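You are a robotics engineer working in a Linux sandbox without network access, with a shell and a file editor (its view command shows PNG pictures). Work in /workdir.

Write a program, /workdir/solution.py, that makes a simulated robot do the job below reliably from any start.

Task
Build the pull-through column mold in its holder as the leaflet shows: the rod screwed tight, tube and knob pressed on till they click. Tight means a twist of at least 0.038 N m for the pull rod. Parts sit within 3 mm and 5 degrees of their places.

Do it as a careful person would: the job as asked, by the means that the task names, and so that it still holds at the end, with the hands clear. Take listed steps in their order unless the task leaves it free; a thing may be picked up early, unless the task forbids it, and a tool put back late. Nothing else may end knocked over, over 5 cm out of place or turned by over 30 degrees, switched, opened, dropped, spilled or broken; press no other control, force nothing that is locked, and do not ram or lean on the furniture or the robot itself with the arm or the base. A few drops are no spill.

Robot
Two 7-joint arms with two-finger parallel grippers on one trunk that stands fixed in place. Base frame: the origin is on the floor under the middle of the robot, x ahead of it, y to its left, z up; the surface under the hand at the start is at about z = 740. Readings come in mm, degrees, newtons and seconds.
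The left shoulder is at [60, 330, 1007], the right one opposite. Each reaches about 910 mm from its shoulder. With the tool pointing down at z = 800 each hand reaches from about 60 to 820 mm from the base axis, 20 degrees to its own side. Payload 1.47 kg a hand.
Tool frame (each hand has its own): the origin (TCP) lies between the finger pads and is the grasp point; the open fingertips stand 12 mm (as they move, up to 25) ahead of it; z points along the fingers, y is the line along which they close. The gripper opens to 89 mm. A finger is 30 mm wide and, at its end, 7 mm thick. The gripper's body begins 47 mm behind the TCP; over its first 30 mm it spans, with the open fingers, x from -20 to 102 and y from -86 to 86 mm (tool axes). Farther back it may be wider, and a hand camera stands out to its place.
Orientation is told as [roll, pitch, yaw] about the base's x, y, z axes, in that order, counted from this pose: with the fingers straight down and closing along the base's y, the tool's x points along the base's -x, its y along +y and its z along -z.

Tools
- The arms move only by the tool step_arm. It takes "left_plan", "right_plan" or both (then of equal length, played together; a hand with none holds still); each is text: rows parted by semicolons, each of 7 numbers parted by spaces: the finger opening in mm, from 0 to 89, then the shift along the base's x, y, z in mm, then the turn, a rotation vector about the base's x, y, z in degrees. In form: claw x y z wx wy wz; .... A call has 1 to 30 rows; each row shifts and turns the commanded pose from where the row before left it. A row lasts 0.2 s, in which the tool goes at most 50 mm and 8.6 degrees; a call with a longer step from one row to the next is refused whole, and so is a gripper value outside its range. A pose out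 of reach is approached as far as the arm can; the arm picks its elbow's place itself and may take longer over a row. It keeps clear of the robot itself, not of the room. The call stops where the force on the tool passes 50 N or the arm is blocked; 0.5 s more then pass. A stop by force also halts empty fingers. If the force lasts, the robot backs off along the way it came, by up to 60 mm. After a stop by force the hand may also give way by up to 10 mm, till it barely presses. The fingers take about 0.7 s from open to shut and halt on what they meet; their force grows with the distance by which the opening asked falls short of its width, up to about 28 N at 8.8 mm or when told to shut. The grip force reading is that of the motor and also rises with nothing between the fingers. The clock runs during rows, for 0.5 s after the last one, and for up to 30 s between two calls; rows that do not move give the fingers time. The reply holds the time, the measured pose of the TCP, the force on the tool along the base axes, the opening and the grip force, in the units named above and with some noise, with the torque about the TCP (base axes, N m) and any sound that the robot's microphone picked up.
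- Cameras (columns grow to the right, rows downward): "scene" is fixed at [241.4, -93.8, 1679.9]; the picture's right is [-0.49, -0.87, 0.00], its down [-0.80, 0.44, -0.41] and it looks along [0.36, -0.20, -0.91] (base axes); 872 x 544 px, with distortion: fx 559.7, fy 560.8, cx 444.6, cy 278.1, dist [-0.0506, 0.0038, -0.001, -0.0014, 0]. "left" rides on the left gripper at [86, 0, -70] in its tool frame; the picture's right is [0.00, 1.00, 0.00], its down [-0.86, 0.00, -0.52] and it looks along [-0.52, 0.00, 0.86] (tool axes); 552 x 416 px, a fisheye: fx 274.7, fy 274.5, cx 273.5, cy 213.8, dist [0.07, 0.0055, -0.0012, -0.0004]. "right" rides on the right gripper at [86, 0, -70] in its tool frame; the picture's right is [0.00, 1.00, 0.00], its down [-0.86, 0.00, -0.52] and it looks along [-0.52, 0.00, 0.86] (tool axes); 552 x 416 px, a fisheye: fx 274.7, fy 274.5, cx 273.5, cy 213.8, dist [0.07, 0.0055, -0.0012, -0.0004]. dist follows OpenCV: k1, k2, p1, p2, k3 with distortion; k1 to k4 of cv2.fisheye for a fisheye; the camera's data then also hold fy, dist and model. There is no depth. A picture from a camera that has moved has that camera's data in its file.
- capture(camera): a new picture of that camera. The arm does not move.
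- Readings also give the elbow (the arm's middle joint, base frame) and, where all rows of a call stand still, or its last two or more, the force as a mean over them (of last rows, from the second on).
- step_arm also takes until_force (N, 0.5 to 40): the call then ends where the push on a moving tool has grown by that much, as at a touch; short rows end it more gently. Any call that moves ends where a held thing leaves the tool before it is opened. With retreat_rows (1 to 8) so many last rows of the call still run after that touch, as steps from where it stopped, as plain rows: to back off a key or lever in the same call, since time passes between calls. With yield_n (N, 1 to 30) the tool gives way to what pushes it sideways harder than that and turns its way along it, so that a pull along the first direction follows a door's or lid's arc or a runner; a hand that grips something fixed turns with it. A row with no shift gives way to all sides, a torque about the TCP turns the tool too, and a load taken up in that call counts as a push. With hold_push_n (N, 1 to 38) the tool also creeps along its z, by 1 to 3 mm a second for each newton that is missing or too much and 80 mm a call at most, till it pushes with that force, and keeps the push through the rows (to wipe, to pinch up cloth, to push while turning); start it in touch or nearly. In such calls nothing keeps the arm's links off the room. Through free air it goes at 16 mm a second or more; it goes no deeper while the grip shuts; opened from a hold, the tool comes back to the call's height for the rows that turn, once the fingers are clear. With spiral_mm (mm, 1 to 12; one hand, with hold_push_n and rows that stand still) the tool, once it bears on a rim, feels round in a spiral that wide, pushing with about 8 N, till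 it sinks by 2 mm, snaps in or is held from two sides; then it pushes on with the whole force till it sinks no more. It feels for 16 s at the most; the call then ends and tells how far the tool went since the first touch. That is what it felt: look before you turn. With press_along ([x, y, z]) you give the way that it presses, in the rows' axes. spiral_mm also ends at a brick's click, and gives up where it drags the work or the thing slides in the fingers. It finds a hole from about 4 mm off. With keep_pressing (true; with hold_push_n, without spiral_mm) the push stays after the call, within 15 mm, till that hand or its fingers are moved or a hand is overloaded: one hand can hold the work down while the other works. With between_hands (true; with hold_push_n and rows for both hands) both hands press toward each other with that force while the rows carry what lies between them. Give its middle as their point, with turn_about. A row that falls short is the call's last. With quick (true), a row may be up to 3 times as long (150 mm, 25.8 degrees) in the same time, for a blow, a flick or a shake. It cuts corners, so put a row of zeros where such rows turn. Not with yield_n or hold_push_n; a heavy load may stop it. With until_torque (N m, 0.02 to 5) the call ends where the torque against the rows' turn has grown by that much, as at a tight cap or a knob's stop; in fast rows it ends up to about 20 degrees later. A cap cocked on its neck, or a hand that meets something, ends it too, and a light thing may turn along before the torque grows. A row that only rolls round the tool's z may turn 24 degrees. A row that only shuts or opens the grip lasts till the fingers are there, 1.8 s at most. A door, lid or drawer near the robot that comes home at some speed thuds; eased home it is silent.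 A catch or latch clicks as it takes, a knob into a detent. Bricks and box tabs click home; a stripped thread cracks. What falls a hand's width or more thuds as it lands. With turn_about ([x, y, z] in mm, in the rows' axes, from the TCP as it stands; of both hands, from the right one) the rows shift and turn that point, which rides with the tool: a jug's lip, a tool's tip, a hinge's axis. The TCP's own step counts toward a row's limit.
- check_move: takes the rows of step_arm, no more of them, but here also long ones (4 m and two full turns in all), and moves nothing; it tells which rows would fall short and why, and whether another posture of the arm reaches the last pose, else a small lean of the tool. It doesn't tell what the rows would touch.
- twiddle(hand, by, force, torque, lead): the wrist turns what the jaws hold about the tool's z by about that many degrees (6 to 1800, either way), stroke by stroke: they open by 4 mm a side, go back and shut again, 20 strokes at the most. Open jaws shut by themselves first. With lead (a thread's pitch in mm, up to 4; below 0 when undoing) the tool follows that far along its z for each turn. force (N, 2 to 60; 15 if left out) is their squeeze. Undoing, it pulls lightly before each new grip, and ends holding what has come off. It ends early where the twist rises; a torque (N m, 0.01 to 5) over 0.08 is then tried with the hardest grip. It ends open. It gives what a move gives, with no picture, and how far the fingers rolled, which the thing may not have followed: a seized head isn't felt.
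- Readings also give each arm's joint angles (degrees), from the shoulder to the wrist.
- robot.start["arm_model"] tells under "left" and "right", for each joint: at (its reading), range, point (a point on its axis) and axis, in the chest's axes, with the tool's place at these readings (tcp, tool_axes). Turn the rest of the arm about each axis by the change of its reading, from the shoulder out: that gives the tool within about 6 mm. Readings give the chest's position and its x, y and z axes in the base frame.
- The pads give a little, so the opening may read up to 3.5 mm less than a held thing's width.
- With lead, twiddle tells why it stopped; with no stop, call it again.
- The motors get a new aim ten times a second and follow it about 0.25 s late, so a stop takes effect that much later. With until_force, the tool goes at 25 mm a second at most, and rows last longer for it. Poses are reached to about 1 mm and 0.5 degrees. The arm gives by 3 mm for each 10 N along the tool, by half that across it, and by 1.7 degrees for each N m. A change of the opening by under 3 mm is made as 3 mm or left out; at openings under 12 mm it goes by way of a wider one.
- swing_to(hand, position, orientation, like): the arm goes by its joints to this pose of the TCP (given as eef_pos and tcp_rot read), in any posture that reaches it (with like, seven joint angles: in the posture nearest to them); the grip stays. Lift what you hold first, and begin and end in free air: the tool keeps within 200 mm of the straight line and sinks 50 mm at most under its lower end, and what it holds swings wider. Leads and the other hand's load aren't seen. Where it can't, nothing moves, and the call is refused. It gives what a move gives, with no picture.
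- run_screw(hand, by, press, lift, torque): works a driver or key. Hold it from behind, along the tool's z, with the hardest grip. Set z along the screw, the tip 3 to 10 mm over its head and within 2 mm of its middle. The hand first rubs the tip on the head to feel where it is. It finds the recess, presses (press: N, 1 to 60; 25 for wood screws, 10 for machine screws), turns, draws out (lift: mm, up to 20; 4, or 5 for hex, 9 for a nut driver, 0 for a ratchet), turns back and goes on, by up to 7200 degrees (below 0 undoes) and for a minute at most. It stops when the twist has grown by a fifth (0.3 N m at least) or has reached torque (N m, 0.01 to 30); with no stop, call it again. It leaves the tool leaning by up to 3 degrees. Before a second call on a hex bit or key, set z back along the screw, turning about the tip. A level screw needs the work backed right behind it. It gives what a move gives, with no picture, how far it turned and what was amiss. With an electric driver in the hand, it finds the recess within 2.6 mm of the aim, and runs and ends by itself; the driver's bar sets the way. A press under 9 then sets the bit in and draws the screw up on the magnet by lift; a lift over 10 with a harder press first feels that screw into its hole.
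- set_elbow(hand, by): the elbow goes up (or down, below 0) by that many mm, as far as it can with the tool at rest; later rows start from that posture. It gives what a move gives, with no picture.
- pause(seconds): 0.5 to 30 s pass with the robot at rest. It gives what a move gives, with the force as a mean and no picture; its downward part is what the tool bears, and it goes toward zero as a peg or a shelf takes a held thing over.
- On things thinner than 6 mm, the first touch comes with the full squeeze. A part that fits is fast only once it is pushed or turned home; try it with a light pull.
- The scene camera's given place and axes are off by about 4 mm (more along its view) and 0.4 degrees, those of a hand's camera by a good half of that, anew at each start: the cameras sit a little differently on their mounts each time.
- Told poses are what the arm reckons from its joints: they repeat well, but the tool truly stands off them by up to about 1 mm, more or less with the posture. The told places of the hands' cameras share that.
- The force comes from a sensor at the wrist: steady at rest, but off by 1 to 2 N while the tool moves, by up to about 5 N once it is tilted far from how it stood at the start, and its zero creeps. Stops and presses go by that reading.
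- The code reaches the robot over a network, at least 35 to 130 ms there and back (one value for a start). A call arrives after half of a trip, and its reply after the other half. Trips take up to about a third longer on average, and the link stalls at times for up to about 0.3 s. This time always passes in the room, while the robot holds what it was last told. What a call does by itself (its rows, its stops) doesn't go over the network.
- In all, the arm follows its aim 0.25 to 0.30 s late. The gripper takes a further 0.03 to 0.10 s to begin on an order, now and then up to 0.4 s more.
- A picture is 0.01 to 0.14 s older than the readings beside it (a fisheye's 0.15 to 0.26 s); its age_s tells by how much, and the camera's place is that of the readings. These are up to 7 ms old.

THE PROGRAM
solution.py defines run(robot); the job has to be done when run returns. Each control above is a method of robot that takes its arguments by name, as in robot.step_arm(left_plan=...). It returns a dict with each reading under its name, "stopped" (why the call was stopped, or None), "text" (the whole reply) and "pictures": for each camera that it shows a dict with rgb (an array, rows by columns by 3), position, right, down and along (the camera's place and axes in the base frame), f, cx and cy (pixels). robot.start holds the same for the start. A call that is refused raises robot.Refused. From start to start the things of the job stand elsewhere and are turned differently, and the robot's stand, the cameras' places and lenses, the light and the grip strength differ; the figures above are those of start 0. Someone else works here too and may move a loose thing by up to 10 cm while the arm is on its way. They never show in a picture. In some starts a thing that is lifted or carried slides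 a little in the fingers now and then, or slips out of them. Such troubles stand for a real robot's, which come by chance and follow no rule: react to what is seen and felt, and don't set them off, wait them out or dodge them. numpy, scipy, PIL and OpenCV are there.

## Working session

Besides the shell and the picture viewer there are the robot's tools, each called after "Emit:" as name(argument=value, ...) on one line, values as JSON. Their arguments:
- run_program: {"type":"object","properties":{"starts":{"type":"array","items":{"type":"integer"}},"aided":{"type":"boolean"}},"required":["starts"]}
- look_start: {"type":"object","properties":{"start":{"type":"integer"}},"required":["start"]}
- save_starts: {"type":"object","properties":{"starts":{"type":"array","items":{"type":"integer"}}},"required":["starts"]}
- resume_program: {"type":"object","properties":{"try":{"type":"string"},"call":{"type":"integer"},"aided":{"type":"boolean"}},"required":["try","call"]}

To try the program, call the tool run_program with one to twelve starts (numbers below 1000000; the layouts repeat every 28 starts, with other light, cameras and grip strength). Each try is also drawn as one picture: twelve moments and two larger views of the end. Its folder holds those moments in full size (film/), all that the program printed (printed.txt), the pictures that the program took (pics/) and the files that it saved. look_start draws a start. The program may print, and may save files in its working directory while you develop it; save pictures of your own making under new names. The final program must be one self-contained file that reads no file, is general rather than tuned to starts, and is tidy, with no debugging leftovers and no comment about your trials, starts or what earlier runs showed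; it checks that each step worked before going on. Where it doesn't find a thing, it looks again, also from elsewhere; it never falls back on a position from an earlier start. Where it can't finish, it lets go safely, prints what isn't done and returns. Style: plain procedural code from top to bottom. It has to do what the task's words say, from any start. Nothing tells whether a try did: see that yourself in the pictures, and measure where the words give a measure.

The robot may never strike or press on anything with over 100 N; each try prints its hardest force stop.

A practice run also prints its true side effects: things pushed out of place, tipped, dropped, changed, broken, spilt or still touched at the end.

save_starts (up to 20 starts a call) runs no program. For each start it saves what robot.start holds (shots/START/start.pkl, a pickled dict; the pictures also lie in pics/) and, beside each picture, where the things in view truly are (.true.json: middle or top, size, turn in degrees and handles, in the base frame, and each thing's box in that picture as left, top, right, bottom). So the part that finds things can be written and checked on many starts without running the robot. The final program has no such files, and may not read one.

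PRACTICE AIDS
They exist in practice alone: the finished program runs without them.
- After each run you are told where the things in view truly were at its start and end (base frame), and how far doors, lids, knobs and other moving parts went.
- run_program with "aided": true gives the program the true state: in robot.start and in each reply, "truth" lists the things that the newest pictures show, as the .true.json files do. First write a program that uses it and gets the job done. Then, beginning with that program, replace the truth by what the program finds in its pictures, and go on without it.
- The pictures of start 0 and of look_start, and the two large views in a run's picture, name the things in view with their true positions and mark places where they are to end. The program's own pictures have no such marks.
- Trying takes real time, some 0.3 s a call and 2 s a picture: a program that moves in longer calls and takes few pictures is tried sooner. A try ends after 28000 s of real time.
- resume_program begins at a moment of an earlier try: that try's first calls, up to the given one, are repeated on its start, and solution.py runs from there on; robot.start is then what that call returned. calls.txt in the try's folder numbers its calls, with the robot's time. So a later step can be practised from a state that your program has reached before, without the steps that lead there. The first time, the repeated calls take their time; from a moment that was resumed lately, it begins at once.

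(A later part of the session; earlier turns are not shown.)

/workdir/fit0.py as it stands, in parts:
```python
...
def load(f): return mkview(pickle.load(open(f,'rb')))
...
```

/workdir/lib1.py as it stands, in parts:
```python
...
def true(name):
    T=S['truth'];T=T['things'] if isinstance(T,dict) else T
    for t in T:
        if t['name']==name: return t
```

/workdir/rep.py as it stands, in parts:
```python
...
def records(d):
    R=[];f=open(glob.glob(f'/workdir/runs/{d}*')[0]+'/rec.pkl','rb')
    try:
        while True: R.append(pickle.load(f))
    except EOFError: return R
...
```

```bash
cd /workdir && cat p.py dev.py mk.sh off.py rep.py show.sh summ.py
```

```text
# ---------------------------------------------------------------- planning

SHOULDER = np.array([60.0, -330, 1007])
WIDE = 89
STAND_OFF = 65

# Each part's width, the opening that holds it and the one that is then read (cup and cone are soft), and its
# grips, the best first: the height on its axis at which the fingers point, and how far they reach beyond it.
Grip = collections.namedtuple("Grip", "width asked held spots")
GRIPS = {
    "cup": Grip(57.4, 48, 50, [(19, 7), (19, 4), (19, 1), (9, 5)]),
    "screen": Grip(15, 0, 14.6, [(15, 5), (15, 2)]),
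    "rod": Grip(8, 0, 8, [(135, 18), (125, 8), (125, 1), (125, -3)]),
    "tube": Grip(50, 0, 50, [(72, 15), (72, 8), (88, 8), (55, 12)]),
    "lid": Grip(50, 0, 50.3, [(11, 4), (11, 2), (11, 0)]),
    "cone": Grip(51.4, 47, 50, [(39, 8), (39, 4), (30, 5), (30, 0)]),
    "knob": Grip(23.7, 0, 23.7, [(12, 6), (12, 2)]),
}

# The rims that each part passes on its way in, from the top down: the thing that bears the rim, the rim's
# height on that thing, and how far the part then still sinks.
RIMS = {"cup": [("holder", 18.5, 9)], "screen": [("cup", 9, 3.6)], "rod": [("screen", 20, 4)],
        "tube": [("cup", 25, 15)], "lid": [("tube", 100, 6)], "cone": [("rod", 145, 55), ("lid", 16, 14)],
        "knob": [("rod", 155, 9)]}
# How far a part sinks beyond that when it is screwed or pressed home.
HOME = {"rod": 6, "tube": 1, "knob": 1}


def hand_pose(place, yaw=180, tilt=(0, 0)):
    return frame(place, (*tilt, 0)) @ frame(turn=(0, 0, yaw)) @ DOWN


def raised(pose, height):
    return frame(height * UP) @ pose


def backed(tool, distance=STAND_OFF):
    return tool @ frame(-distance * UP)


def yaw_of(pose):
    return np.degrees(np.arctan2(pose[1, 0] - pose[0, 1], pose[0, 0] + pose[1, 1]))


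def bearing(tool):
    return np.degrees(np.arctan2(*(tool[:3, 3] - SHOULDER)[1::-1]))


def numbers_of(tool):
    """A tool pose as its place, its yaw within the wrist's range and its tilt."""
    tilt = unit(np.cross(tool[:3, 2], UP)) * tilt_of(tool @ DOWN)
    return np.r_[tool[:3, 3], (yaw_of(tool @ DOWN) - bearing(tool)) % 360 + bearing(tool), tilt[:2]]


def path_through(tools, step, turn=7):
    """Tool poses that lead from the first of some through the others, in even steps."""
    path = [tools[0]]
    for start, end in itertools.pairwise(map(numbers_of, tools)):
        count = int(max(norm((end - start)[:3]) / step, norm((end - start)[3:]) / turn)) + 1
        path += [hand_pose(row[:3], row[3], row[4:]) for row in np.linspace(start, end, count + 1)[1:]]
    return path


def strain(tool):
    """How near a tool pose lies to a limit of the right arm: under 1 if it is safely within reach."""
    ahead = tool[:3, 2]
    forearm = flange = backed(tool, 246.6)[:3, 3] - SHOULDER
    for _ in range(3):
        outward = unit(forearm - forearm @ ahead * ahead)
        wrist = flange - 76.3 * outward
        line, length = unit(wrist), norm(wrist)
        droop = np.arccos(min((length ** 2 + 351.1 ** 2 - 297.7 ** 2) / (2 * length * 351.1), 1)) + np.radians(12.75)
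        forearm = np.cos(droop) * line - np.sin(droop) * unit(UP - line[2] * line)
    bend, roll = np.degrees(np.arccos(np.clip((forearm @ ahead, outward @ tool[:3, 0]), -1, 1)))
    twist = abs(numbers_of(tool)[3] - bearing(tool) - 180)
    return max((length - 520) / 120, (48 - bend) / 30, roll / 160, twist / 140, (350 - norm(wrist[:2])) / 150,
               (260 - wrist[0]) / 150, tilt_of(tool @ DOWN) / 70)


def surfaces(names):
    return np.concatenate([np.zeros((0, 3))] + [apply(now.poses[name], MODEL[name]["surface"]) for name in names])


def obstacles(*ignored):
    return np.r_[now.clutter, surfaces(name for name in now.poses if name not in ignored)]


def clearance(boxes, pose, points):
    """The least distance, up to 20 mm, from boxes in a pose's frame to some points."""
    points = apply(inv(pose), points)
    points = points[((points > boxes.min((0, 1)) - 20) & (points < boxes.max((0, 1)) + 20)).all(1)]
    return norm(np.maximum(np.maximum(boxes[:, :1] - points, points - boxes[:, 1:]), 0), axis=2).min(initial=20)


def headroom(boxes, pose):
    return apply(pose, box_corners(boxes))[..., 2].min() - now.table


def seat_pose(name, rim=-1):
    """Where a part comes to lie, upright under one of the rims that it passes."""
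    base, height, depth = RIMS[name][rim]
    return frame(apply(now.poses[base], height * UP) - depth * UP, (0, 0, yaw_of(now.poses[base])))


def top_of_column():
    return max(apply(now.poses[name], MODEL[name]["corners"])[:, 2].max() for name in ["holder", *now.built])


def best_hand(name, grip, poses, lift, loose, fixed):
    """The best way to apply a grip to a part in one of some poses: its cost, the tool's pose and the opening.

    The hand keeps well away from loose points, may come close to fixed ones, and can lift the part that far.
    """
    width, _, held, _ = GRIPS[name]
    options = []
    for pose, turn in itertools.product(poses, range(0, 360, 15 if name in ROUND else 90)):
        tool = pose @ frame(turn=(0, 0, turn)) @ grip
        if tool[2, 2] < -0.3 and headroom(hand_boxes(held), tool) > 1.5 and strain(tool) < 1:
            worst = max(strain(tool), strain(backed(tool)), strain(raised(tool, lift)))
            if worst < 1:
                options.append((worst ** 4 + abs(numbers_of(tool)[3] - 180) / 600, tool, pose))
    best = (np.inf, None, None)
    for cost, tool, pose in sorted(options, key=lambda option: option[0]):
        if cost + 0.37 >= best[0]:
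            break
        own = np.r_[fixed, apply(pose, MODEL[name]["surface"])]
        if clearance(hand_boxes(held), tool, fixed) < 1.2:
            continue
        for play in (14, 7):
            swept = hand_boxes(width + play) - [STAND_OFF * UP, 0 * UP]
            if clearance(swept, tool, own) > 1.2:
                room = min(clearance(np.r_[swept, hand_boxes(held), hand_boxes(WIDE) - STAND_OFF * UP], tool, loose), 15)
                total = cost + 4 / max(room, 0.01) + 1.5 / play
                if room > 1.5 and total < best[0]:
                    best = (total, tool, width + play)
    return best


def plan_move(name, goals, lift, ignored=()):
    """The best grip with which to take a part to one of some poses, or None."""
    pose, fixed = now.poses[name], ["holder", *now.built]
    starts = [pose, turned(name, pose, 180 * pose[:3, 0])] if name == "tube" else [pose]
    loose, fixed = obstacles(name, *fixed, *ignored), surfaces(fixed)
    grips = [(0.25 * rank + (pitch / 50) ** 2 + abs(pitch) / 60, frame(height * UP, (0, pitch, 0)) @ backed(DOWN, fingertip(GRIPS[name].held) - depth))
             for rank, (height, depth) in enumerate(GRIPS[name].spots) for pitch in range(-165, 181, 15)]
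    best, plan = np.inf, None
    for cost, grip in sorted(grips, key=lambda option: option[0]):
        if cost + 0.75 < best:
            take_cost, take, opening = best_hand(name, grip, starts, 45, loose, fixed)
            if cost + take_cost + 0.37 < best:
                put_cost, put, release = best_hand(name, grip, goals, lift, loose, fixed)
                if cost + take_cost + put_cost < best:
                    best = cost + take_cost + put_cost
                    plan = types.SimpleNamespace(name=name, grip=grip, take=take, opening=opening, put=put, release=release)
    trace("plan", name, best, plan and (numbers_of(plan.take), plan.opening, numbers_of(plan.put), plan.release, plan.grip[:3, 3]))
    return plan


def parking_place():
    """The most open place on the table that the hand reaches with ease."""
    floor = now.open_floor.copy()
    taken = surfaces(now.poses)
    floor[np.clip(np.searchsorted(FLOOR_X, taken[:, 0]), 0, len(FLOOR_X) - 1),
          np.clip(np.searchsorted(FLOOR_Y, taken[:, 1]), 0, len(FLOOR_Y) - 1)] = False
    cells = grid(FLOOR_X, FLOOR_Y)
    room = np.minimum(4 * ndimage.distance_transform_edt(floor).ravel(), 110)
    return cells[np.argmax(room - np.abs(norm(cells - SHOULDER[:2], axis=1) - 500) / 3 - np.abs(cells[:, 1] - SHOULDER[1]) / 10)]


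def next_move(name):
    """The move that brings a part to its seat, or else one that turns it over or clears the way."""
    seat = seat_pose(name)
    lift = top_of_column() + 25 - seat[2, 3]
    plan = plan_move(name, [seat], lift)
    if plan:
        return plan, True
    blocking = [other for other in ORDER if other in now.poses and other not in (name, "rod", *now.built)
                and plan_move(name, [seat], lift, [other])]
    spot = parking_place()
    for part in (*blocking, name):
        for tilt in RESTS[part]:
            plan = plan_move(part, [resting(part, tilt, yaw, spot) for yaw in range(0, 360 if tilt else 1, 90)], 45)
            if plan:
                return plan, False
    raise Mishap(f"no grip reaches the {name}")


def route(goal):
    """Two tool poses by way of which the hand and its load get to a goal, as directly as leaves room."""
    points = obstacles(now.load)

    def room(tool):
        shapes = [(hand_boxes(now.opening), tool)]
        if now.load:
            model = MODEL[now.load]
            shapes.append((np.array([[model["middle"] - model["half"], model["middle"] + model["half"]]]), tool @ now.held))
        return min(min(clearance(boxes, pose, points), headroom(boxes, pose)) for boxes, pose in shapes)

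    wanted = min(15, room(now.aim), room(goal)) - 1
    options = []
    for rise, pull in sorted(itertools.product((0, 30, 70, 120, 180, 250), (0, 50, 110)), key=sum):
        height = max(now.aim[2, 3], goal[2, 3], min(max(now.aim[2, 3], goal[2, 3]) + rise, 1080))
        vias = [frame((*pull * unit((SHOULDER - tool[:3, 3])[:2]), height - tool[2, 3])) @ tool for tool in (now.aim, goal)]
        path = path_through([now.aim, *vias, goal], 25)[1:]
        options.append((min(min(room(tool), wanted + 200 * (1.05 - strain(tool))) for tool in path), vias))
        if options[-1][0] >= wanted:
            break
    trace("route", rise, pull, wanted, options[-1][0])
    return max(options, key=lambda option: option[0])[1]


import pickle, time, traceback
np.set_printoptions(precision=2, suppress=True, linewidth=250)
LOG = []
def fmt(a):
    if isinstance(a, (float, np.floating)): return '%.2f' % a
    if isinstance(a, np.ndarray): return '[' + ' '.join('%.2f' % x for x in a.ravel()) + ']'
    if isinstance(a, (list, tuple)): return '(' + ' '.join(map(fmt, a)) + ')'
    return str(a)
def trace(*a):
    line = '%d ' % getattr(getattr(now, 'robot', None), 'n', 0) + ' '.join(map(fmt, a))
    with open('log.txt', 'a') as f: f.write(line + '\n')
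class Rec:
    def __init__(s, robot):
        s.r = robot; s.start = robot.start; s.Refused = robot.Refused; s.n = 0
        s.f = open('rec.pkl', 'wb'); pickle.dump(('start', {}, dict(robot.start)), s.f)
    def __getattr__(s, k):
        def call(**kw):
            r = getattr(s.r, k)(**kw); s.n += 1
            pickle.dump((k, kw, dict(r)), s.f); s.f.flush()
            if r.get('stopped') and 'changed by' not in r['stopped']: trace('STOP', r['stopped'][:150])
            if r.get('heard'): trace('HEARD', r['heard'])
            return r
        return call
_run = run
def run(robot):
    try: _run(Rec(robot))
    except Exception: print(traceback.format_exc()[-900:])
#!/bin/bash
cat "$@" > /workdir/solution.py
import pickle,sys,time,glob,os
for _f in 'vpt': exec(compile(open(f'/workdir/{_f}.py').read(),_f+'.py','exec'))
np.set_printoptions(precision=2,suppress=True,linewidth=200)
def fmt(a):
    if isinstance(a,(float,np.floating)): return '%.2f'%a
    if isinstance(a,np.ndarray): return '['+' '.join('%.2f'%x for x in a.ravel())+']'
    if isinstance(a,(list,tuple)): return '('+' '.join(map(fmt,a))+')'
    return str(a)
SHOW=set()
def trace(*a):
    if a[0] in SHOW or 'all' in SHOW: print(getattr(getattr(now,'robot',None),'n',0),*map(fmt,a))
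TN={'cup':'foot cup','lid':'guide lid','screen':'pattern screen','knob':'pull knob','tube':'square tube','cone':'pouring cone','block':'parts block','rod':'pull rod'}
def loadview(f):
    p=pickle.load(open(f,'rb'));T=np.eye(4);T[:3,:3]=p['tcp'][1];T[:3,3]=p['tcp'][0]
    C=np.eye(4);C[:3,:3]=Rotation.from_matrix(np.array([p['right'],p['down'],p['along']]).T).as_matrix();C[:3,3]=p['position']
    p['tool']=T;p['cam']=C;p.setdefault('opening',88.8);return p
def setup(V,margin=12):
    now.mount=inv(V[0]['tool'])@V[0]['cam'];now.table=740;now.poses={};now.built=[];now.load=None
    now.wood=wood_colour(V)
    for v in V: develop(v,margin)
def truth(V):
    T={}
    for v in V:
        for t in (v['truth']['things'] if isinstance(v['truth'],dict) else v['truth']): T[t['name']]=t
    return T
def classes(v):
    im=sum(v[k][...,None]*np.array(c) for k,c in dict(teal=(255,255,0),orange=(0,128,255),brown=(0,0,200),black=(200,0,200),pale=(255,255,255),table=(0,110,0)).items())
    return np.clip(im*(.4+.6*v['free'][...,None]),0,255).astype(np.uint8)
def bright(v): return np.clip((np.maximum(v['image'],0)/230.)**.7*255,0,255).astype(np.uint8)[:,:,::-1].copy()
def overlay(v,poses,z=1,c=None,half=None,others=None):
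    if c is None: M=np.array([[z,0,0],[0,z,0.]]);size=(int(552*z),int(416*z))
    else: z=200/half;M=np.array([[z,0,200-z*c[0]],[0,z,200-z*c[1]]]);size=(400,400)
    im=cv2.warpAffine(bright(v),M,size,flags=cv2.INTER_CUBIC)
    for n,T in (poses.items() if isinstance(poses,dict) else poses):
        P=to_camera(v)@T;pt,_=edges_in_view(v,n,P,{k:w for k,w in (others if others is not None else now.poses).items() if k!=n})
        for u in project(v,apply(P,pt)): cv2.circle(im,tuple(np.round((M[:,:2]@u+M[:,2])*16).astype(int)),10,(0,0,255),-1,cv2.LINE_AA,4)
    return im
def sheet(ims,f='/workdir/w/a.png',n=3):
    ims=list(ims)
    while len(ims)%n: ims.append(ims[0]*0)
    cv2.imwrite(f,np.vstack([np.hstack(ims[k:k+n]) for k in range(0,len(ims),n)]))
def topmap(z=1.4):
    im=np.zeros((*FLOOR_SHAPE,3),np.uint8);im[now.open_floor]=(0,70,0)
    C=now.clutter[np.argsort(now.clutter[:,2])];im[((C[:,0]-160)//4).astype(int),((C[:,1]+900)//4).astype(int)]=cv2.applyColorMap(np.clip((C[:,2]-740)*2,0,255).astype(np.uint8)[None],cv2.COLORMAP_JET)[0]
    C=surfaces(now.poses);im[((C[:,0]-160)//4).astype(int),((C[:,1]+900)//4).astype(int)]=160
    return cv2.resize(im[::-1,::-1],None,fx=z,fy=z)
"""offline access to a recorded run: state(run, n) restores what the program knew"""
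from off import *
def records(d):
    R=[];f=open(glob.glob(f'/workdir/runs/{d}*')[0]+'/rec.pkl','rb')
    try:
        while True: R.append(pickle.load(f))
    except EOFError: return R
class End(BaseException): pass
class Fake:
    class Refused(Exception): pass
    def __init__(s,R,upto): s.R=R;s.start=R[0][2];s.n=0;s.upto=upto
    def __getattr__(s,k):
        def call(**kw):
            if s.n>=min(s.upto,len(s.R)-1): raise End('end')
            if s.R[s.n+1][0]!=k: raise End(f'diverged at {s.n+1}: {k} vs {s.R[s.n+1][0]}')
            s.n+=1;return s.R[s.n][2]
        return call
def replay(d,upto=10**6):
    try: run(Fake(records(d),upto))
    except End as e: print(e)
def view_at(R,n):
    note(R[n-1][2]);v=dict(R[n][2]['pictures']['right'],tool=now.tool,opening=now.opening);develop(v);return v
def zoom(v,poses,name,half=None):
    c=silhouette(v,name,poses[name]);return overlay(v,poses,c=(c.max(0)+c.min(0))/2,half=half or np.ptp(c,axis=0).max()*.65+10,others=poses)
def detail(v,name,pose,c,half,others={},size=600):
    z=size/2/half;M=np.array([[z,0,size/2-z*c[0]],[0,z,size/2-z*c[1]]]);im=cv2.warpAffine(bright(v),M,(size,size),flags=cv2.INTER_CUBIC)
    P=to_camera(v)@pose;pt,al=edges_in_view(v,name,P,{k:w for k,w in others.items() if k!=name})
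    if len(pt):
        f,ac,cl,ln=match_edges(v,apply(P,pt),al@P[:3,:3].T,1.5)
        for u,g,a,k in zip(project(v,apply(P,pt)),f,ac,cl):
            cv2.circle(im,tuple(np.round((M[:,:2]@u+M[:,2])*16).astype(int)),20,(0,255,0) if k>.5 and abs((u-g)@a)<.9 else (0,0,255) if k>.5 else (255,0,0),-1,cv2.LINE_AA,4)
    return im
show () 
{ 
    awk -v a=$2 -v b=$3 '$1>=a && $1<=b' runs/$1/log.txt | grep -v " route \| stock " | cut -c1-150
}
import sys,glob,re
for d in sorted(glob.glob(f'/workdir/runs/{sys.argv[1]}*'),key=lambda d:int(d.split('start')[1])):
    L=[l.rstrip().split(' ',2) for l in open(d+'/log.txt')];out=[]
    for l in L:
        n,k=l[:2];r=l[2] if len(l)>2 else ''
        if k=='seated': out.append(r.split()[0]+':'+re.findall(r'\[(.*?)\]',r)[0].replace('.00','').replace(' ','+'))
        elif k=='MISHAP': out.append(f'<<{n} {r}>>')
        elif k=='STOP' and 'twist at' not in r: out.append(f'<{n} STOP {r[:90]}>')
        elif k=='HEARD': out.append('*'+r)
        elif k=='bump': out.append(f'<{n} bump {r}>')
        elif k=='load':
            v=[list(map(float,x.split())) for x in re.findall(r'\[(.*?)\]',r)]
            if max(map(abs,v[0]))>1.5 or max(map(abs,v[1]))>1.5 or float(r.split()[-1])<.4: out.append(f'<{n} load {r}>')
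    print(d.split('_')[-1],L[-1][0],' '.join(out))
```

```bash
cd /workdir && ls runs | tail -30 && python summ.py 020 && source show.sh && grep -n "press tube" runs/020_start1/log.txt | cut -c1-150 | head -60
```

```text
007_start0
008_start0
009_start0
010_start0
011_start0
012_start0
013_start0
014_start0
015_start0
016_start0
017_start1
017_start10
017_start12
017_start17
017_start18
017_start2
017_start20
017_start21
017_start23
017_start24
017_start25
017_start26
018_start0
019_start0
020_start1
020_start2
020_start3
020_start4
020_start5
020_start6
start1 221 cup:1 screen:0 rod:0 tube:2 *snap <<184 the tube is not to be seen in its seat>> <<202 the tube is not to be seen>> <<221 the tube is not to be seen>>
start2 276 cup:2 screen:0 rod:0 tube:2 <<204 the tube is not to be seen in its seat>> <<226 the tube is no longer where it was>> <<276 the tube is not to be seen in its seat>>
start3 432 <<207 the cup does not go into its seat>> <<244 the fingers did not close on the cup>> <<432 the cup does not go into its seat>>
start4 401 cup:7 screen:0 rod:1 <158 load tube [-0.69 -0.06 3.90] [0.02 -2.39 -0.02] 0.78> tube:0 *snap <204 STOP stopped in row 6 (right hand): the held thing left the tool; the commanded pose is now the> <<204 the lid has slipped from the fingers>> <232 STOP stopped in row 4 (right hand): the held thing left the tool; the commanded pose is now the> <<232 the lid has slipped from the fingers>> <367 load lid [-0.22 0.10 3.83] [0.04 -1.18 -0.02] 0.60> <401 STOP stopped in row 6 (right hand): the held thing left the tool; the commanded pose is now the> <<401 the lid has slipped from the fingers>>
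start5 304 cup:0 screen:1 rod:1 tube:7 *snap lid:0 cone:0+1 knob:0 *snap
start6 257 <40 bump [-0.01 0.28 -4.59] [-0.50 0.50 3.00]> <<41 the fingers met something on their way to the cup>> cup:1 screen:0 rod:2 tube:1 <211 STOP stopped in row 1 (right hand): the held thing left the tool; the commanded pose is now the> <<219 the tube has not clicked home>> <249 STOP stopped in row 1 (right hand): the held thing left the tool; the commanded pose is now the> *snap *pop <<257 the tube is not to be seen in its seat>>
103:169 press tube [0.00 0.00 0.00 0.00 0.00 0.00] [0.10 -0.20 0.60] 
104:170 press tube [0.30 0.00 -0.20 0.00 0.10 -0.00] [-0.40 -0.40 3.30] 
105:171 press tube [0.30 0.30 -0.40 -0.00 0.10 -0.20] [-0.90 -0.70 6.00] 
106:172 press tube [0.70 0.00 -0.60 -0.00 0.10 -0.20] [-1.30 -0.30 9.20] 
107:173 press tube [0.90 0.10 -0.80 0.00 0.00 0.10] [-1.30 -0.40 11.90] 
108:174 press tube [1.00 0.20 -0.90 0.10 0.00 -0.00] [-1.80 -0.80 13.70] 
109:175 press tube [0.80 0.10 -1.00 0.10 0.10 -0.10] [-1.50 -0.30 16.10] 
111:176 press tube [-1.30 -0.10 -10.00 0.20 0.00 0.30] [0.40 0.10 7.20] snap
```

```bash
cd /workdir && ls runs/020_start3 runs/020_start3/film && source show.sh && show 020_start3 0 80
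```

```text
runs/020_start3:
calls.txt
film
film.png
log.txt
pics
printed.txt
rec.pkl
solution.py

runs/020_start3/film:
00_0s.png
01_22s.png
02_66s.png
03_90s.png
04_116s.png
05_146s.png
06_182s.png
07_226s.png
08_284s.png
09_365s.png
10_450s.png
11_529s.png
31 calibrate [84.06 -0.27 -68.41] [0.17 0.01 -0.17] [587.88 -279.83 738.93] 0.17 [0.90 0.72 0.76 0.93 0.88 0.89 0.64 0.70 0.71 0.78 0.86 0.83 0.83 0.8
31 calibrate [84.07 -0.27 -68.41] [-0.00 0.00 -0.00] [587.89 -279.83 738.93] 0.20 [0.90 0.72 0.77 0.93 0.88 0.89 0.65 0.70 0.70 0.74 0.83 0.76 0.80 0.
31 holder [587.79 -279.82 740.31] 0.06
31 near_seat cup [-0.23 -0.81 9.08] [1.11 1.71 -0.03] (0.28 0.32) -0.08 [-0.01]
31 plan cup 1.02 ([585.57 -159.12 776.77 171.13 0.29 -0.08] 71.40 [587.77 -279.64 787.43 180.06 0.00 -0.00] 71.40 [0.00 0.00 37.62])
34 locate cup [-0.31 0.00 0.23] [-0.18 0.19 0.02] 0.78 1.83 [0.85]
38 gripped cup 50.00 5.40 [-0.50 -0.30 2.30] [-0.82 0.27 1.19]
42 load cup [0.19 0.00 0.32] [-0.03 -0.06 0.06] 0.62
42 rim holder False [-0.05 0.01 0.08 -0.00 -0.01 0.00 0.22 -0.01 -0.02 -0.00 0.00 -0.04] -0.02 [0.62 0.50]
42 feel cup False 36.06 [-0.16 -0.17] [0.19 0.24] -0.13 [-0.50 -0.10 -0.60]
47 load cup [-0.28 -0.17 0.19] [-0.02 -0.04 -0.01] 0.64
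47 rim holder True [-0.03 -0.04 0.03 -0.00 -0.01 -0.00 -0.01 0.04 0.00 0.00 -0.00 -0.00] -2.44 [0.66 0.15]
47 feel cup True 6.59 [-0.23 0.57] [-0.08 -0.14] -0.12 [-1.10 0.00 -0.20]
49 feel cup True 6.70 [-0.33 0.49] [0.22 0.26] 0.38 [-0.60 0.00 0.10]
51 feel cup True 6.29 [-0.20 -0.73] [0.02 -0.14] -0.12 [-0.70 -0.20 0.00]
53 feel cup True 7.49 [0.60 0.77] [0.02 -0.14] -0.12 [-0.80 0.00 -0.20]
57 load cup [-0.24 -0.11 0.09] [0.01 -0.05 -0.01] 0.65
57 rim holder False [-0.04 -0.02 0.04 0.00 -0.01 -0.00 0.13 -0.06 0.00 -0.00 -0.00 0.03] 0.00 [0.65 0.60]
57 feel cup True 6.30 [-0.63 -0.44] [-0.32 0.16] -0.14 [-0.90 0.10 -0.40]
61 load cup [-0.04 -0.02 0.06] [-0.02 -0.03 0.03] 0.65
61 rim holder True [0.00 -0.00 -0.00 -0.00 -0.00 0.00 0.11 0.01 0.00 0.00 -0.00 0.03] -1.30 [0.65 0.35]
61 feel cup True 7.70 [0.45 0.08] [0.11 -0.13] 0.33 [-0.60 -0.10 0.00]
63 feel cup True 7.11 [-0.15 0.71] [0.41 0.27] -0.17 [-0.90 -0.30 -0.30]
67 load cup [-0.02 0.02 -0.01] [0.01 -0.03 -0.02] 0.65
67 rim holder False [-0.01 0.00 0.00 0.00 -0.00 -0.00 0.23 -0.07 -0.02 -0.00 0.00 0.02] -0.02 [0.65 0.60]
67 feel cup True 6.40 [-0.53 -0.47] [-0.26 -0.14] -0.17 [-0.70 0.20 -0.30]
71 load cup [-0.03 -0.03 0.03] [0.01 0.01 0.01] 0.61
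71 rim holder True [0.03 -0.01 -0.06 0.00 0.00 0.00 0.06 -0.01 0.00 0.00 -0.00 0.03] -1.25 [0.61 0.31]
71 feel cup True 7.69 [0.70 0.22] [-0.06 0.05] 0.12 [-0.90 0.40 -0.20]
75 load cup [-0.04 0.01 0.01] [-0.02 -0.02 0.05] 0.65
75 rim holder False [-0.00 -0.00 0.00 -0.00 -0.00 0.01 0.16 -0.01 0.00 0.00 -0.00 0.09] 0.00 [0.66 0.70]
75 feel cup True 6.38 [-0.71 0.32] [-0.04 0.07] -0.03 [-0.40 0.00 -0.20]
79 load cup [-0.04 0.03 0.02] [-0.03 0.01 0.02] 0.68
79 rim holder True [0.04 0.00 -0.06 -0.00 0.00 0.00 0.01 0.05 0.00 0.00 -0.00 0.00] -1.48 [0.69 0.38]
79 feel cup True 7.46 [0.35 -0.41] [-0.05 0.09] -0.05 [-0.20 0.00 0.10]
```

View /workdir/runs/020_start3/film.png

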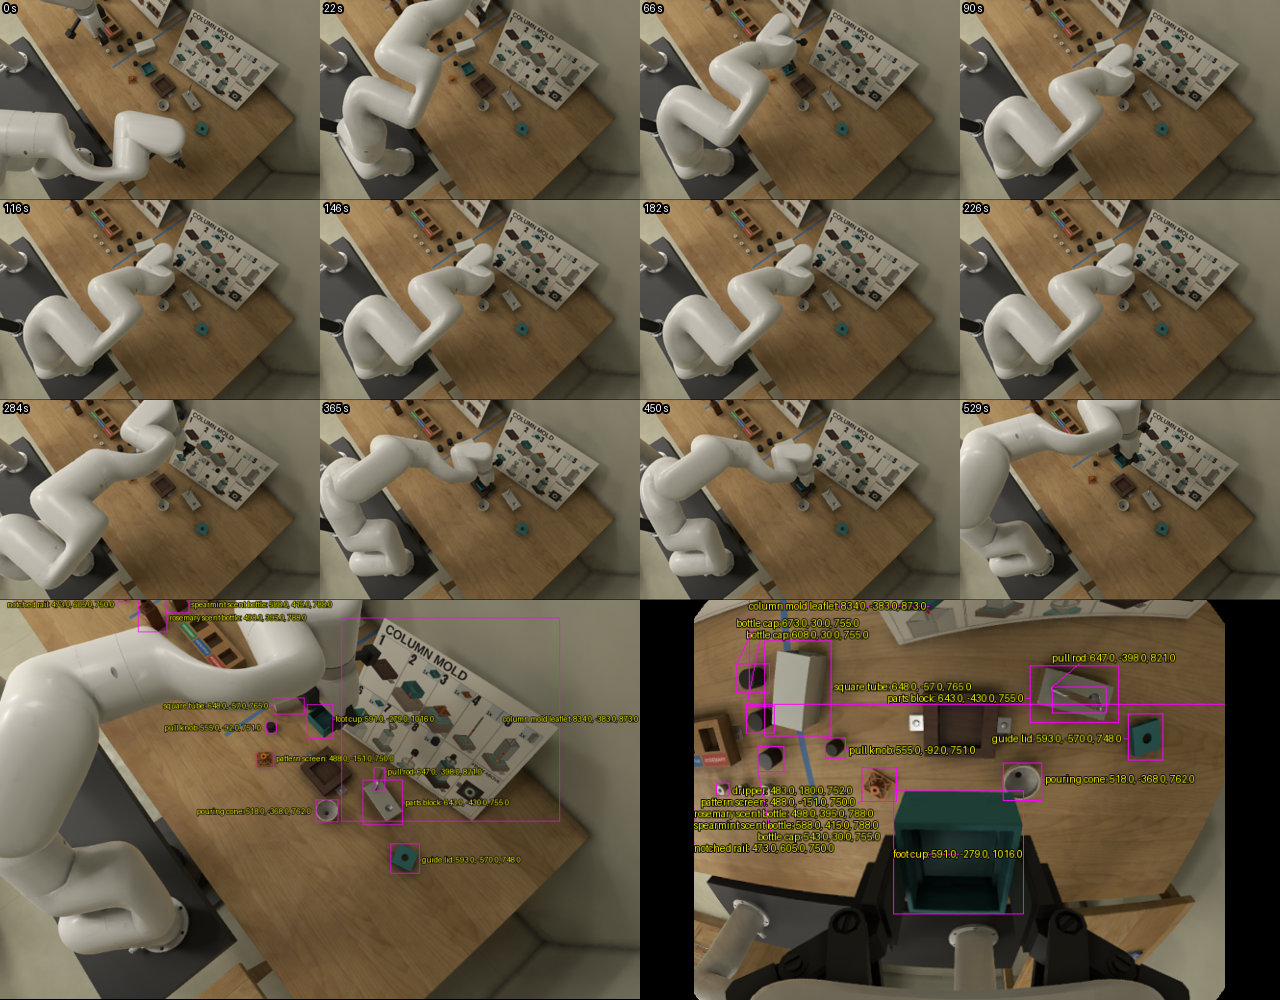

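```bash
cd /workdir && cat runs/020_start3/printed.txt | cut -c1-300 | head -40; source show.sh; show 020_start3 80 250 | grep -v " load \| rim " ; for s in 1 2 4 5 6; do echo == $s; grep "feel cup\|seated cup" runs/020_start$s/log.txt | cut -c1-120; done
```

```text
Mishap: the cup does not go into its seat.
Mishap: the fingers did not close on the cup.
Mishap: the cup does not go into its seat.
Not in place: cup, screen, rod, tube, lid, cone, knob
81 feel cup True 7.27 [0.08 0.40] [0.35 -0.21] -0.05 [-0.50 0.20 -0.20]
85 feel cup True 6.71 [-0.37 -0.41] [0.07 0.10] -0.07 [-0.70 0.00 -0.40]
87 feel cup True 7.41 [0.20 0.49] [-0.03 0.10] -0.07 [-0.40 0.00 0.10]
89 feel cup True 7.11 [0.33 0.19] [0.07 0.10] -0.07 [-0.60 0.20 -0.20]
91 feel cup True 6.50 [-0.67 -0.90] [-0.23 -0.20] -0.06 [-0.30 0.20 -0.10]
95 feel cup True 7.55 [0.11 0.76] [0.00 0.12] 0.38 [-0.40 0.10 0.00]
97 feel cup True 6.56 [-0.66 -0.23] [0.10 0.12] -0.12 [-0.80 0.00 0.10]
99 feel cup True 7.75 [1.12 -0.22] [-0.30 -0.18] -0.12 [-0.20 0.00 0.00]
101 feel cup True 6.86 [-0.06 -0.13] [0.10 0.12] -0.12 [-0.70 -0.20 -0.40]
105 feel cup True 6.16 [-1.02 -0.23] [0.08 0.15] -0.26 [-0.80 0.00 0.10]
109 feel cup True 7.89 [1.56 0.72] [-0.27 -0.11] 0.12 [-0.30 0.20 0.00]
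113 feel cup True 7.58 [-1.05 0.55] [0.21 -0.09] 0.12 [-0.80 0.10 -0.30]
117 feel cup True 9.01 [0.65 -1.37] [0.16 -0.07] 0.01 [-0.70 0.00 0.00]
121 feel cup True 8.75 [0.55 1.07] [-0.27 0.26] 0.01 [-0.80 0.30 -0.20]
125 feel cup True 7.74 [-0.53 -0.12] [0.08 -0.01] -0.02 [-0.40 0.10 -0.20]
127 feel cup True 8.64 [0.87 -0.13] [0.08 -0.01] -0.02 [0.00 0.10 -0.10]
129 feel cup True 7.94 [-0.42 0.58] [0.08 -0.01] -0.02 [-0.70 0.30 -0.10]
133 feel cup True 7.78 [-0.43 -0.68] [0.02 0.02] -0.03 [-0.60 -0.20 -0.40]
135 feel cup True 8.78 [0.97 0.21] [0.02 0.02] -0.03 [-0.50 0.20 0.20]
139 feel cup True 6.29 [-1.45 0.83] [-0.60 -0.06] -0.10 [-2.10 1.30 0.40]
143 feel cup True 8.65 [0.39 -0.81] [0.18 -0.02] -0.21 [-0.70 0.40 -0.30]
147 feel cup True 8.67 [1.18 0.41] [0.01 0.01] -0.19 [0.30 0.40 0.10]
151 feel cup True 7.05 [-1.17 -0.28] [0.04 0.15] 0.18 [-0.50 0.00 -0.10]
155 feel cup True 8.84 [1.55 -0.12] [-0.20 0.05] -0.41 [0.10 0.40 0.90]
159 feel cup True 7.50 [-1.02 1.19] [-0.13 0.07] 0.08 [-0.10 -0.10 -0.40]
163 feel cup True 8.34 [-0.03 -1.51] [-0.09 0.09] -0.05 [-0.40 0.20 -0.20]
165 feel cup True 10.01 [1.20 1.57] [0.21 -0.21] -0.05 [0.00 0.30 -0.10]
169 feel cup True 7.44 [-1.25 -0.41] [-0.15 0.11] -0.09 [-0.40 0.10 -0.40]
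173 feel cup True 9.67 [1.14 -0.69] [-0.17 0.11] -0.08 [0.10 -0.10 0.10]
177 feel cup True 7.86 [-0.08 1.14] [0.31 -0.16] -0.13 [-0.30 0.10 -0.30]
179 feel cup True 8.49 [-0.54 -1.26] [-0.10 0.14] 0.37 [-0.20 0.30 -0.60]
181 feel cup True 9.79 [0.92 0.73] [0.00 0.14] -0.23 [-0.10 0.30 -0.10]
183 feel cup True 8.09 [-0.88 0.66] [0.00 0.14] -0.23 [0.10 0.20 -0.10]
187 feel cup True 9.86 [0.37 -0.78] [-0.04 -0.55] 0.27 [0.00 0.00 -0.40]
189 feel cup True 8.89 [0.87 0.94] [-0.14 0.15] 0.27 [0.10 0.00 -0.10]
193 feel cup True 6.64 [-1.43 -1.23] [-0.12 0.17] -0.25 [-0.30 0.20 -0.70]
197 feel cup True 9.05 [1.41 0.26] [0.11 -0.05] 0.20 [0.00 0.00 -0.30]
201 feel cup True 6.90 [-1.26 1.16] [0.10 -0.05] -0.39 [-0.50 0.10 -0.50]
205 feel cup True 8.28 [-0.04 -1.59] [0.04 -0.03] 0.04 [-0.10 -0.10 -0.50]
207 MISHAP the cup does not go into its seat
235 near_seat cup [-1.85 -0.55 8.36] [0.21 0.65 -0.29] (0.26 0.28) -0.22 [-0.01]
235 plan cup 1.02 ([586.90 -159.17 776.50 171.39 -0.46 -0.45] 71.40 [588.25 -279.39 785.71 180.73 0.00 -0.00] 71.40 [0.00 0.00 37.62])
238 locate cup [-0.24 0.41 0.16] [0.15 0.60 0.16] 0.82 2.01 [0.84]
242 gripped cup 48.00 0.10 [0.30 0.20 0.00] [-0.43 0.39 -0.15]
244 MISHAP the fingers did not close on the cup
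== 1
42 feel cup False 36.16 [-0.26 -0.20] [0.07 0.07] 0.03 [0.20 0.30 -0.40]
47 feel cup True 7.63 [0.41 0.28] [0.05 0.10] 0.07 [-0.50 0.10 -0.10]
51 seated cup 0.89 [1.00] [0.00 0.20 0.00]
== 2
41 feel cup False 36.23 [0.59 -0.82] [-0.12 0.17] 0.11 [0.10 -0.20 -0.50]
46 feel cup True 7.12 [-0.19 -0.04] [0.36 -0.32] 0.11 [0.20 -0.10 -0.40]
48 feel cup True 7.12 [-0.19 0.76] [0.36 -0.32] 0.11 [-0.20 -0.20 -0.70]
52 seated cup -0.28 [2.00] [0.10 -0.10 0.00]
== 4
43 feel cup False 34.85 [-0.32 0.19] [0.13 0.01] 0.16 [0.20 -0.30 -0.30]
48 feel cup True 7.02 [-0.02 0.17] [0.22 0.04] 0.09 [-0.50 -0.10 -0.10]
50 feel cup True 7.42 [0.05 0.27] [0.12 0.04] -0.31 [0.10 -0.40 -0.20]
52 feel cup True 6.23 [-0.30 -0.79] [-0.28 0.14] 0.19 [0.10 -0.10 0.00]
54 feel cup True 6.92 [-0.02 0.57] [0.22 0.04] 0.09 [0.10 -0.30 0.00]
58 feel cup True 6.58 [-0.44 -0.29] [0.24 -0.23] -0.23 [-0.20 -0.20 -0.30]
60 feel cup True 7.48 [0.67 -0.16] [-0.26 -0.13] -0.23 [0.00 -0.30 0.00]
62 feel cup True 6.78 [0.31 0.63] [-0.16 0.37] 0.27 [0.10 -0.10 0.10]
66 seated cup -0.59 [7.00] [0.50 -0.20 0.50]
== 5
42 feel cup False 34.80 [-0.21 -0.51] [0.12 0.16] -0.06 [0.00 0.10 -0.20]
47 seated cup -0.80 [0.00] [-0.10 0.20 0.40]
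== 6
73 feel cup False 35.34 [-1.05 0.35] [0.21 -0.06] 0.05 [-0.10 0.20 -0.10]
78 feel cup True 6.15 [-0.24 0.40] [-0.02 0.15] 0.06 [-0.10 -0.10 -0.60]
82 seated cup -0.51 [1.00] [0.10 -0.50 0.00]
```

```bash
cd /workdir && cat > k1.py <<'E'
from rep import *
import json
R=records('020_start3')
for f in glob.glob('shots/3/pics/*scene*.true.json')+glob.glob('shots/3/*scene*.true.json'):
    T=json.load(open(f)); T=T['things'] if isinstance(T,dict) else T
    for t in T:
        if 'holder' in t['name'] or 'cup' in t['name']: print({k:v for k,v in t.items() if k!='box'})
for n in list(range(43,125))+list(range(270,330)):
    k,kw,r=R[n]
    if k=='step_arm' and r['stopped']:
        print(n,r['right_eef_pos'],r['right_tcp_rot'],r['right_contact_force'],r['right_moment'],r['right_opening'],r['right_grip_force'],r['stopped'][:140] if n<50 else '')
print(R[45][2]['text'])
E
python k1.py
```

```text
{'name': 'foot cup', 'centre': [586.0, -159.0, 752.0], 'size': [58.0, 58.0, 25.0], 'yaw': -99.0, 'tilt': 0, 'foot_top_z': [740.0, 765.0]}
45 [588.4, -279.2, 795.6] [-0.4, 0.3, 179.8] [-1.0, 0.1, -0.2] [-0.04, -0.08, 0.02] 49.2 5.2 stopped in row 9 (right hand): the force on the tool changed by as much as was asked; the commanded pose now lies on the row's line, as far 
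49 [588.7, -278.9, 795.9] [0.0, 0.0, -179.7] [-0.6, 0.0, 0.1] [0.01, -0.07, -0.01] 49.2 5.6 stopped in row 4 (right hand): the force on the tool changed by as much as was asked; the commanded pose now lies on the row's line, as far 
51 [588.7, -280.4, 795.5] [-0.4, 0.2, 179.8] [-0.7, -0.2, 0.0] [0.02, -0.08, 0.01] 49.2 5.1 
53 [589.5, -278.9, 796.7] [-0.4, 0.2, 179.8] [-0.8, 0.0, -0.2] [0.0, -0.06, -0.01] 49.2 4.8 
55 [588.3, -280.2, 795.5] [-0.1, 0.6, 179.8] [-0.6, -0.1, -0.3] [0.0, -0.07, 0.0] 49.2 6.4 
59 [589.8, -279.8, 797.1] [-0.4, 0.2, -179.7] [-0.7, 0.0, -0.1] [0.01, -0.06, -0.01] 49.2 5.2 
63 [589.4, -278.9, 796.5] [0.0, -0.1, 179.8] [-0.9, -0.3, -0.3] [0.02, -0.05, 0.01] 49.2 5.4 
65 [588.6, -280.4, 795.6] [-0.4, 0.6, 179.8] [-0.8, 0.5, -0.2] [-0.06, -0.02, -0.02] 49.2 5.7 
69 [590.0, -279.7, 796.9] [-0.2, 0.4, -179.9] [-0.7, 0.1, -0.1] [-0.03, -0.01, -0.02] 49.2 5.9 
73 [589.0, -279.5, 795.8] [-0.2, 0.4, -179.9] [-0.4, 0.3, 0.0] [-0.04, -0.05, -0.01] 49.2 5.7 
77 [590.1, -280.2, 796.9] [-0.2, 0.5, -179.9] [-0.3, 0.0, 0.0] [0.01, -0.03, 0.0] 49.2 5.4 
81 [590.1, -279.6, 796.7] [-0.5, 0.0, -179.9] [-0.5, 0.2, -0.2] [-0.04, -0.05, -0.02] 49.2 5.4 
83 [589.3, -280.3, 795.9] [-0.2, 0.3, -179.9] [-0.9, -0.2, -0.4] [0.0, -0.03, 0.0] 49.2 5.8 
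87 [590.0, -279.3, 796.8] [-0.2, 0.4, -179.9] [-0.4, 0.0, 0.1] [-0.02, -0.02, 0.0] 49.2 5.7 
89 [590.2, -279.6, 796.5] [-0.2, 0.3, -179.9] [-0.6, 0.2, -0.2] [-0.04, -0.03, -0.01] 49.2 5.6 
91 [589.0, -280.9, 795.9] [-0.5, 0.6, -179.9] [-0.3, 0.2, -0.1] [-0.04, -0.04, -0.02] 49.2 5.5 
93 [590.1, -279.0, 797.0] [-0.2, 0.3, -179.4] [-0.6, 0.0, 0.0] [-0.01, -0.08, 0.0] 49.2 5.5 
97 [589.4, -280.0, 796.0] [-0.2, 0.2, -179.9] [-0.8, 0.0, 0.1] [-0.02, -0.05, 0.0] 49.2 5.9 
99 [590.9, -280.2, 797.2] [-0.5, 0.6, -179.9] [-0.2, 0.0, 0.0] [-0.01, -0.04, 0.0] 49.2 5.4 
101 [590.0, -279.9, 796.3] [-0.2, 0.2, -179.9] [-0.7, -0.2, -0.4] [0.02, -0.03, 0.01] 49.2 5.7 
103 [589.1, -280.0, 795.5] [-0.2, 0.2, -179.9] [-0.9, 0.1, 0.0] [-0.04, -0.03, 0.0] 49.2 5.4 
107 [591.4, -279.1, 797.3] [-0.5, 0.5, -179.4] [-0.3, 0.2, 0.1] [-0.02, -0.05, 0.0] 49.2 4.9 
111 [589.0, -279.5, 795.7] [-0.5, 0.0, -179.4] [-0.7, 0.1, -0.1] [-0.03, -0.01, -0.02] 49.2 5.5 
115 [590.7, -281.3, 797.2] [-0.5, 0.0, -179.4] [-0.6, 0.1, 0.3] [-0.04, -0.04, -0.01] 49.2 5.1 
119 [590.2, -278.6, 797.0] [-0.2, 0.4, -179.4] [-0.7, 0.3, -0.1] [-0.05, 0.0, -0.02] 49.2 5.2 
123 [589.5, -279.9, 796.0] [-0.5, 0.0, -179.4] [-0.3, 0.2, -0.5] [-0.02, 0.03, 0.0] 49.2 5.4 
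278 [588.8, -278.8, 796.1] [0.1, 0.2, -179.8] [0.2, 0.4, -0.6] [-0.03, 0.07, -0.02] 49.2 5.4 
282 [588.7, -279.7, 796.1] [0.1, 0.1, -179.3] [0.5, 0.4, -0.3] [-0.01, 0.13, -0.02] 49.2 5.3 
284 [589.1, -279.5, 796.2] [0.1, 0.2, -179.8] [0.3, 0.3, -0.4] [-0.01, 0.08, -0.02] 49.2 5.7 
286 [589.6, -279.0, 796.6] [0.1, 0.2, -179.8] [0.1, 0.5, -0.6] [-0.03, 0.11, -0.02] 49.2 6.2 
288 [588.6, -279.5, 796.0] [-0.3, 0.4, -179.3] [-0.3, 0.4, -0.6] [-0.04, 0.05, -0.02] 49.2 5.5 
292 [589.7, -280.1, 796.6] [0.1, 0.1, -179.3] [0.1, 0.4, -0.5] [-0.04, 0.08, -0.01] 49.2 5.4 
294 [589.7, -278.7, 796.5] [0.1, 0.1, -179.8] [0.5, 0.4, -0.4] [-0.05, 0.08, -0.01] 49.2 5.3 
296 [589.1, -280.2, 796.0] [-0.2, 0.4, -179.4] [0.1, 0.3, -0.3] [-0.04, 0.05, -0.02] 49.2 5.1 
298 [589.4, -279.5, 796.3] [0.2, 0.0, -179.4] [0.0, 0.3, -0.4] [-0.02, 0.08, -0.02] 49.6 5.3 
302 [589.4, -279.1, 796.4] [-0.1, 0.3, -179.7] [0.1, 0.3, -0.4] [-0.02, 0.06, -0.02] 49.2 5.2 
304 [588.9, -279.9, 795.5] [-0.1, 0.3, -179.7] [-0.1, 0.1, -0.5] [0.0, 0.07, -0.03] 49.2 5.1 
306 [589.5, -278.7, 796.8] [-0.1, 0.2, -179.2] [0.1, 0.3, -0.3] [-0.02, 0.06, -0.01] 49.6 5.5 
308 [588.9, -279.9, 795.6] [-0.1, 0.3, -179.6] [-0.1, 0.3, -0.6] [-0.05, 0.04, -0.01] 49.2 5.6 
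312 [590.1, -279.8, 797.0] [-0.1, 0.3, -179.6] [0.5, 0.3, -0.6] [-0.02, 0.11, -0.02] 49.6 5.5 
316 [588.8, -278.4, 795.7] [0.3, -0.1, -179.1] [0.5, 0.2, -0.7] [-0.02, 0.08, -0.01] 49.6 4.8 
320 [589.4, -280.2, 796.4] [-0.1, 0.2, -179.1] [0.2, 0.2, -0.3] [-0.01, 0.1, -0.01] 49.6 5.2 
322 [590.3, -279.0, 797.1] [-0.1, 0.7, -179.6] [0.3, 0.5, -0.5] [-0.05, 0.11, -0.02] 49.2 5.2 
326 [588.7, -279.6, 795.6] [-0.1, 0.7, -179.1] [0.1, 0.4, -0.1] [-0.02, 0.04, 0.0] 49.6 5.1 
time_s: 84.1
left_eef_pos: [379.7, 380.0, 1100.1]
left_tcp_rot: [0.0, 0.0, 179.9]
left_contact_force: [-0.1, 0.2, 0.2]
left_moment: [-0.04, -0.02, 0.0]
left_opening: 88.8
left_grip_force: 0.0
left_joint angles: [-9.2, -29.5, 0.2, 122.6, 0.1, 86.9, -9.0]
left_elbow: [-37.0, 313.9, 1288.0]
right_eef_pos: [588.4, -279.2, 795.6]
right_tcp_rot: [-0.4, 0.3, 179.8]
right_contact_force: [-1.0, 0.1, -0.2]
right_moment: [-0.04, -0.08, 0.02]
right_opening: 49.2
right_grip_force: 5.2
right_joint angles: [-20.2, 27.9, 27.2, 113.7, -18.0, 42.3, 17.9]
right_elbow: [235.0, -369.0, 1243.9]
right joints allow a turn about the tool's z of: [210.0, -220.0]
chest position: [0.0, 0.1, 1007.1]
chest axes: [[1.0, 0.0, 0.0], [0.0, 1.0, 0.0], [0.0, 0.0, 1.0]]
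stopped in row 9 (right hand): the force on the tool changed by as much as was asked; the commanded pose now lies on the row's line, as far along as the tool got
```

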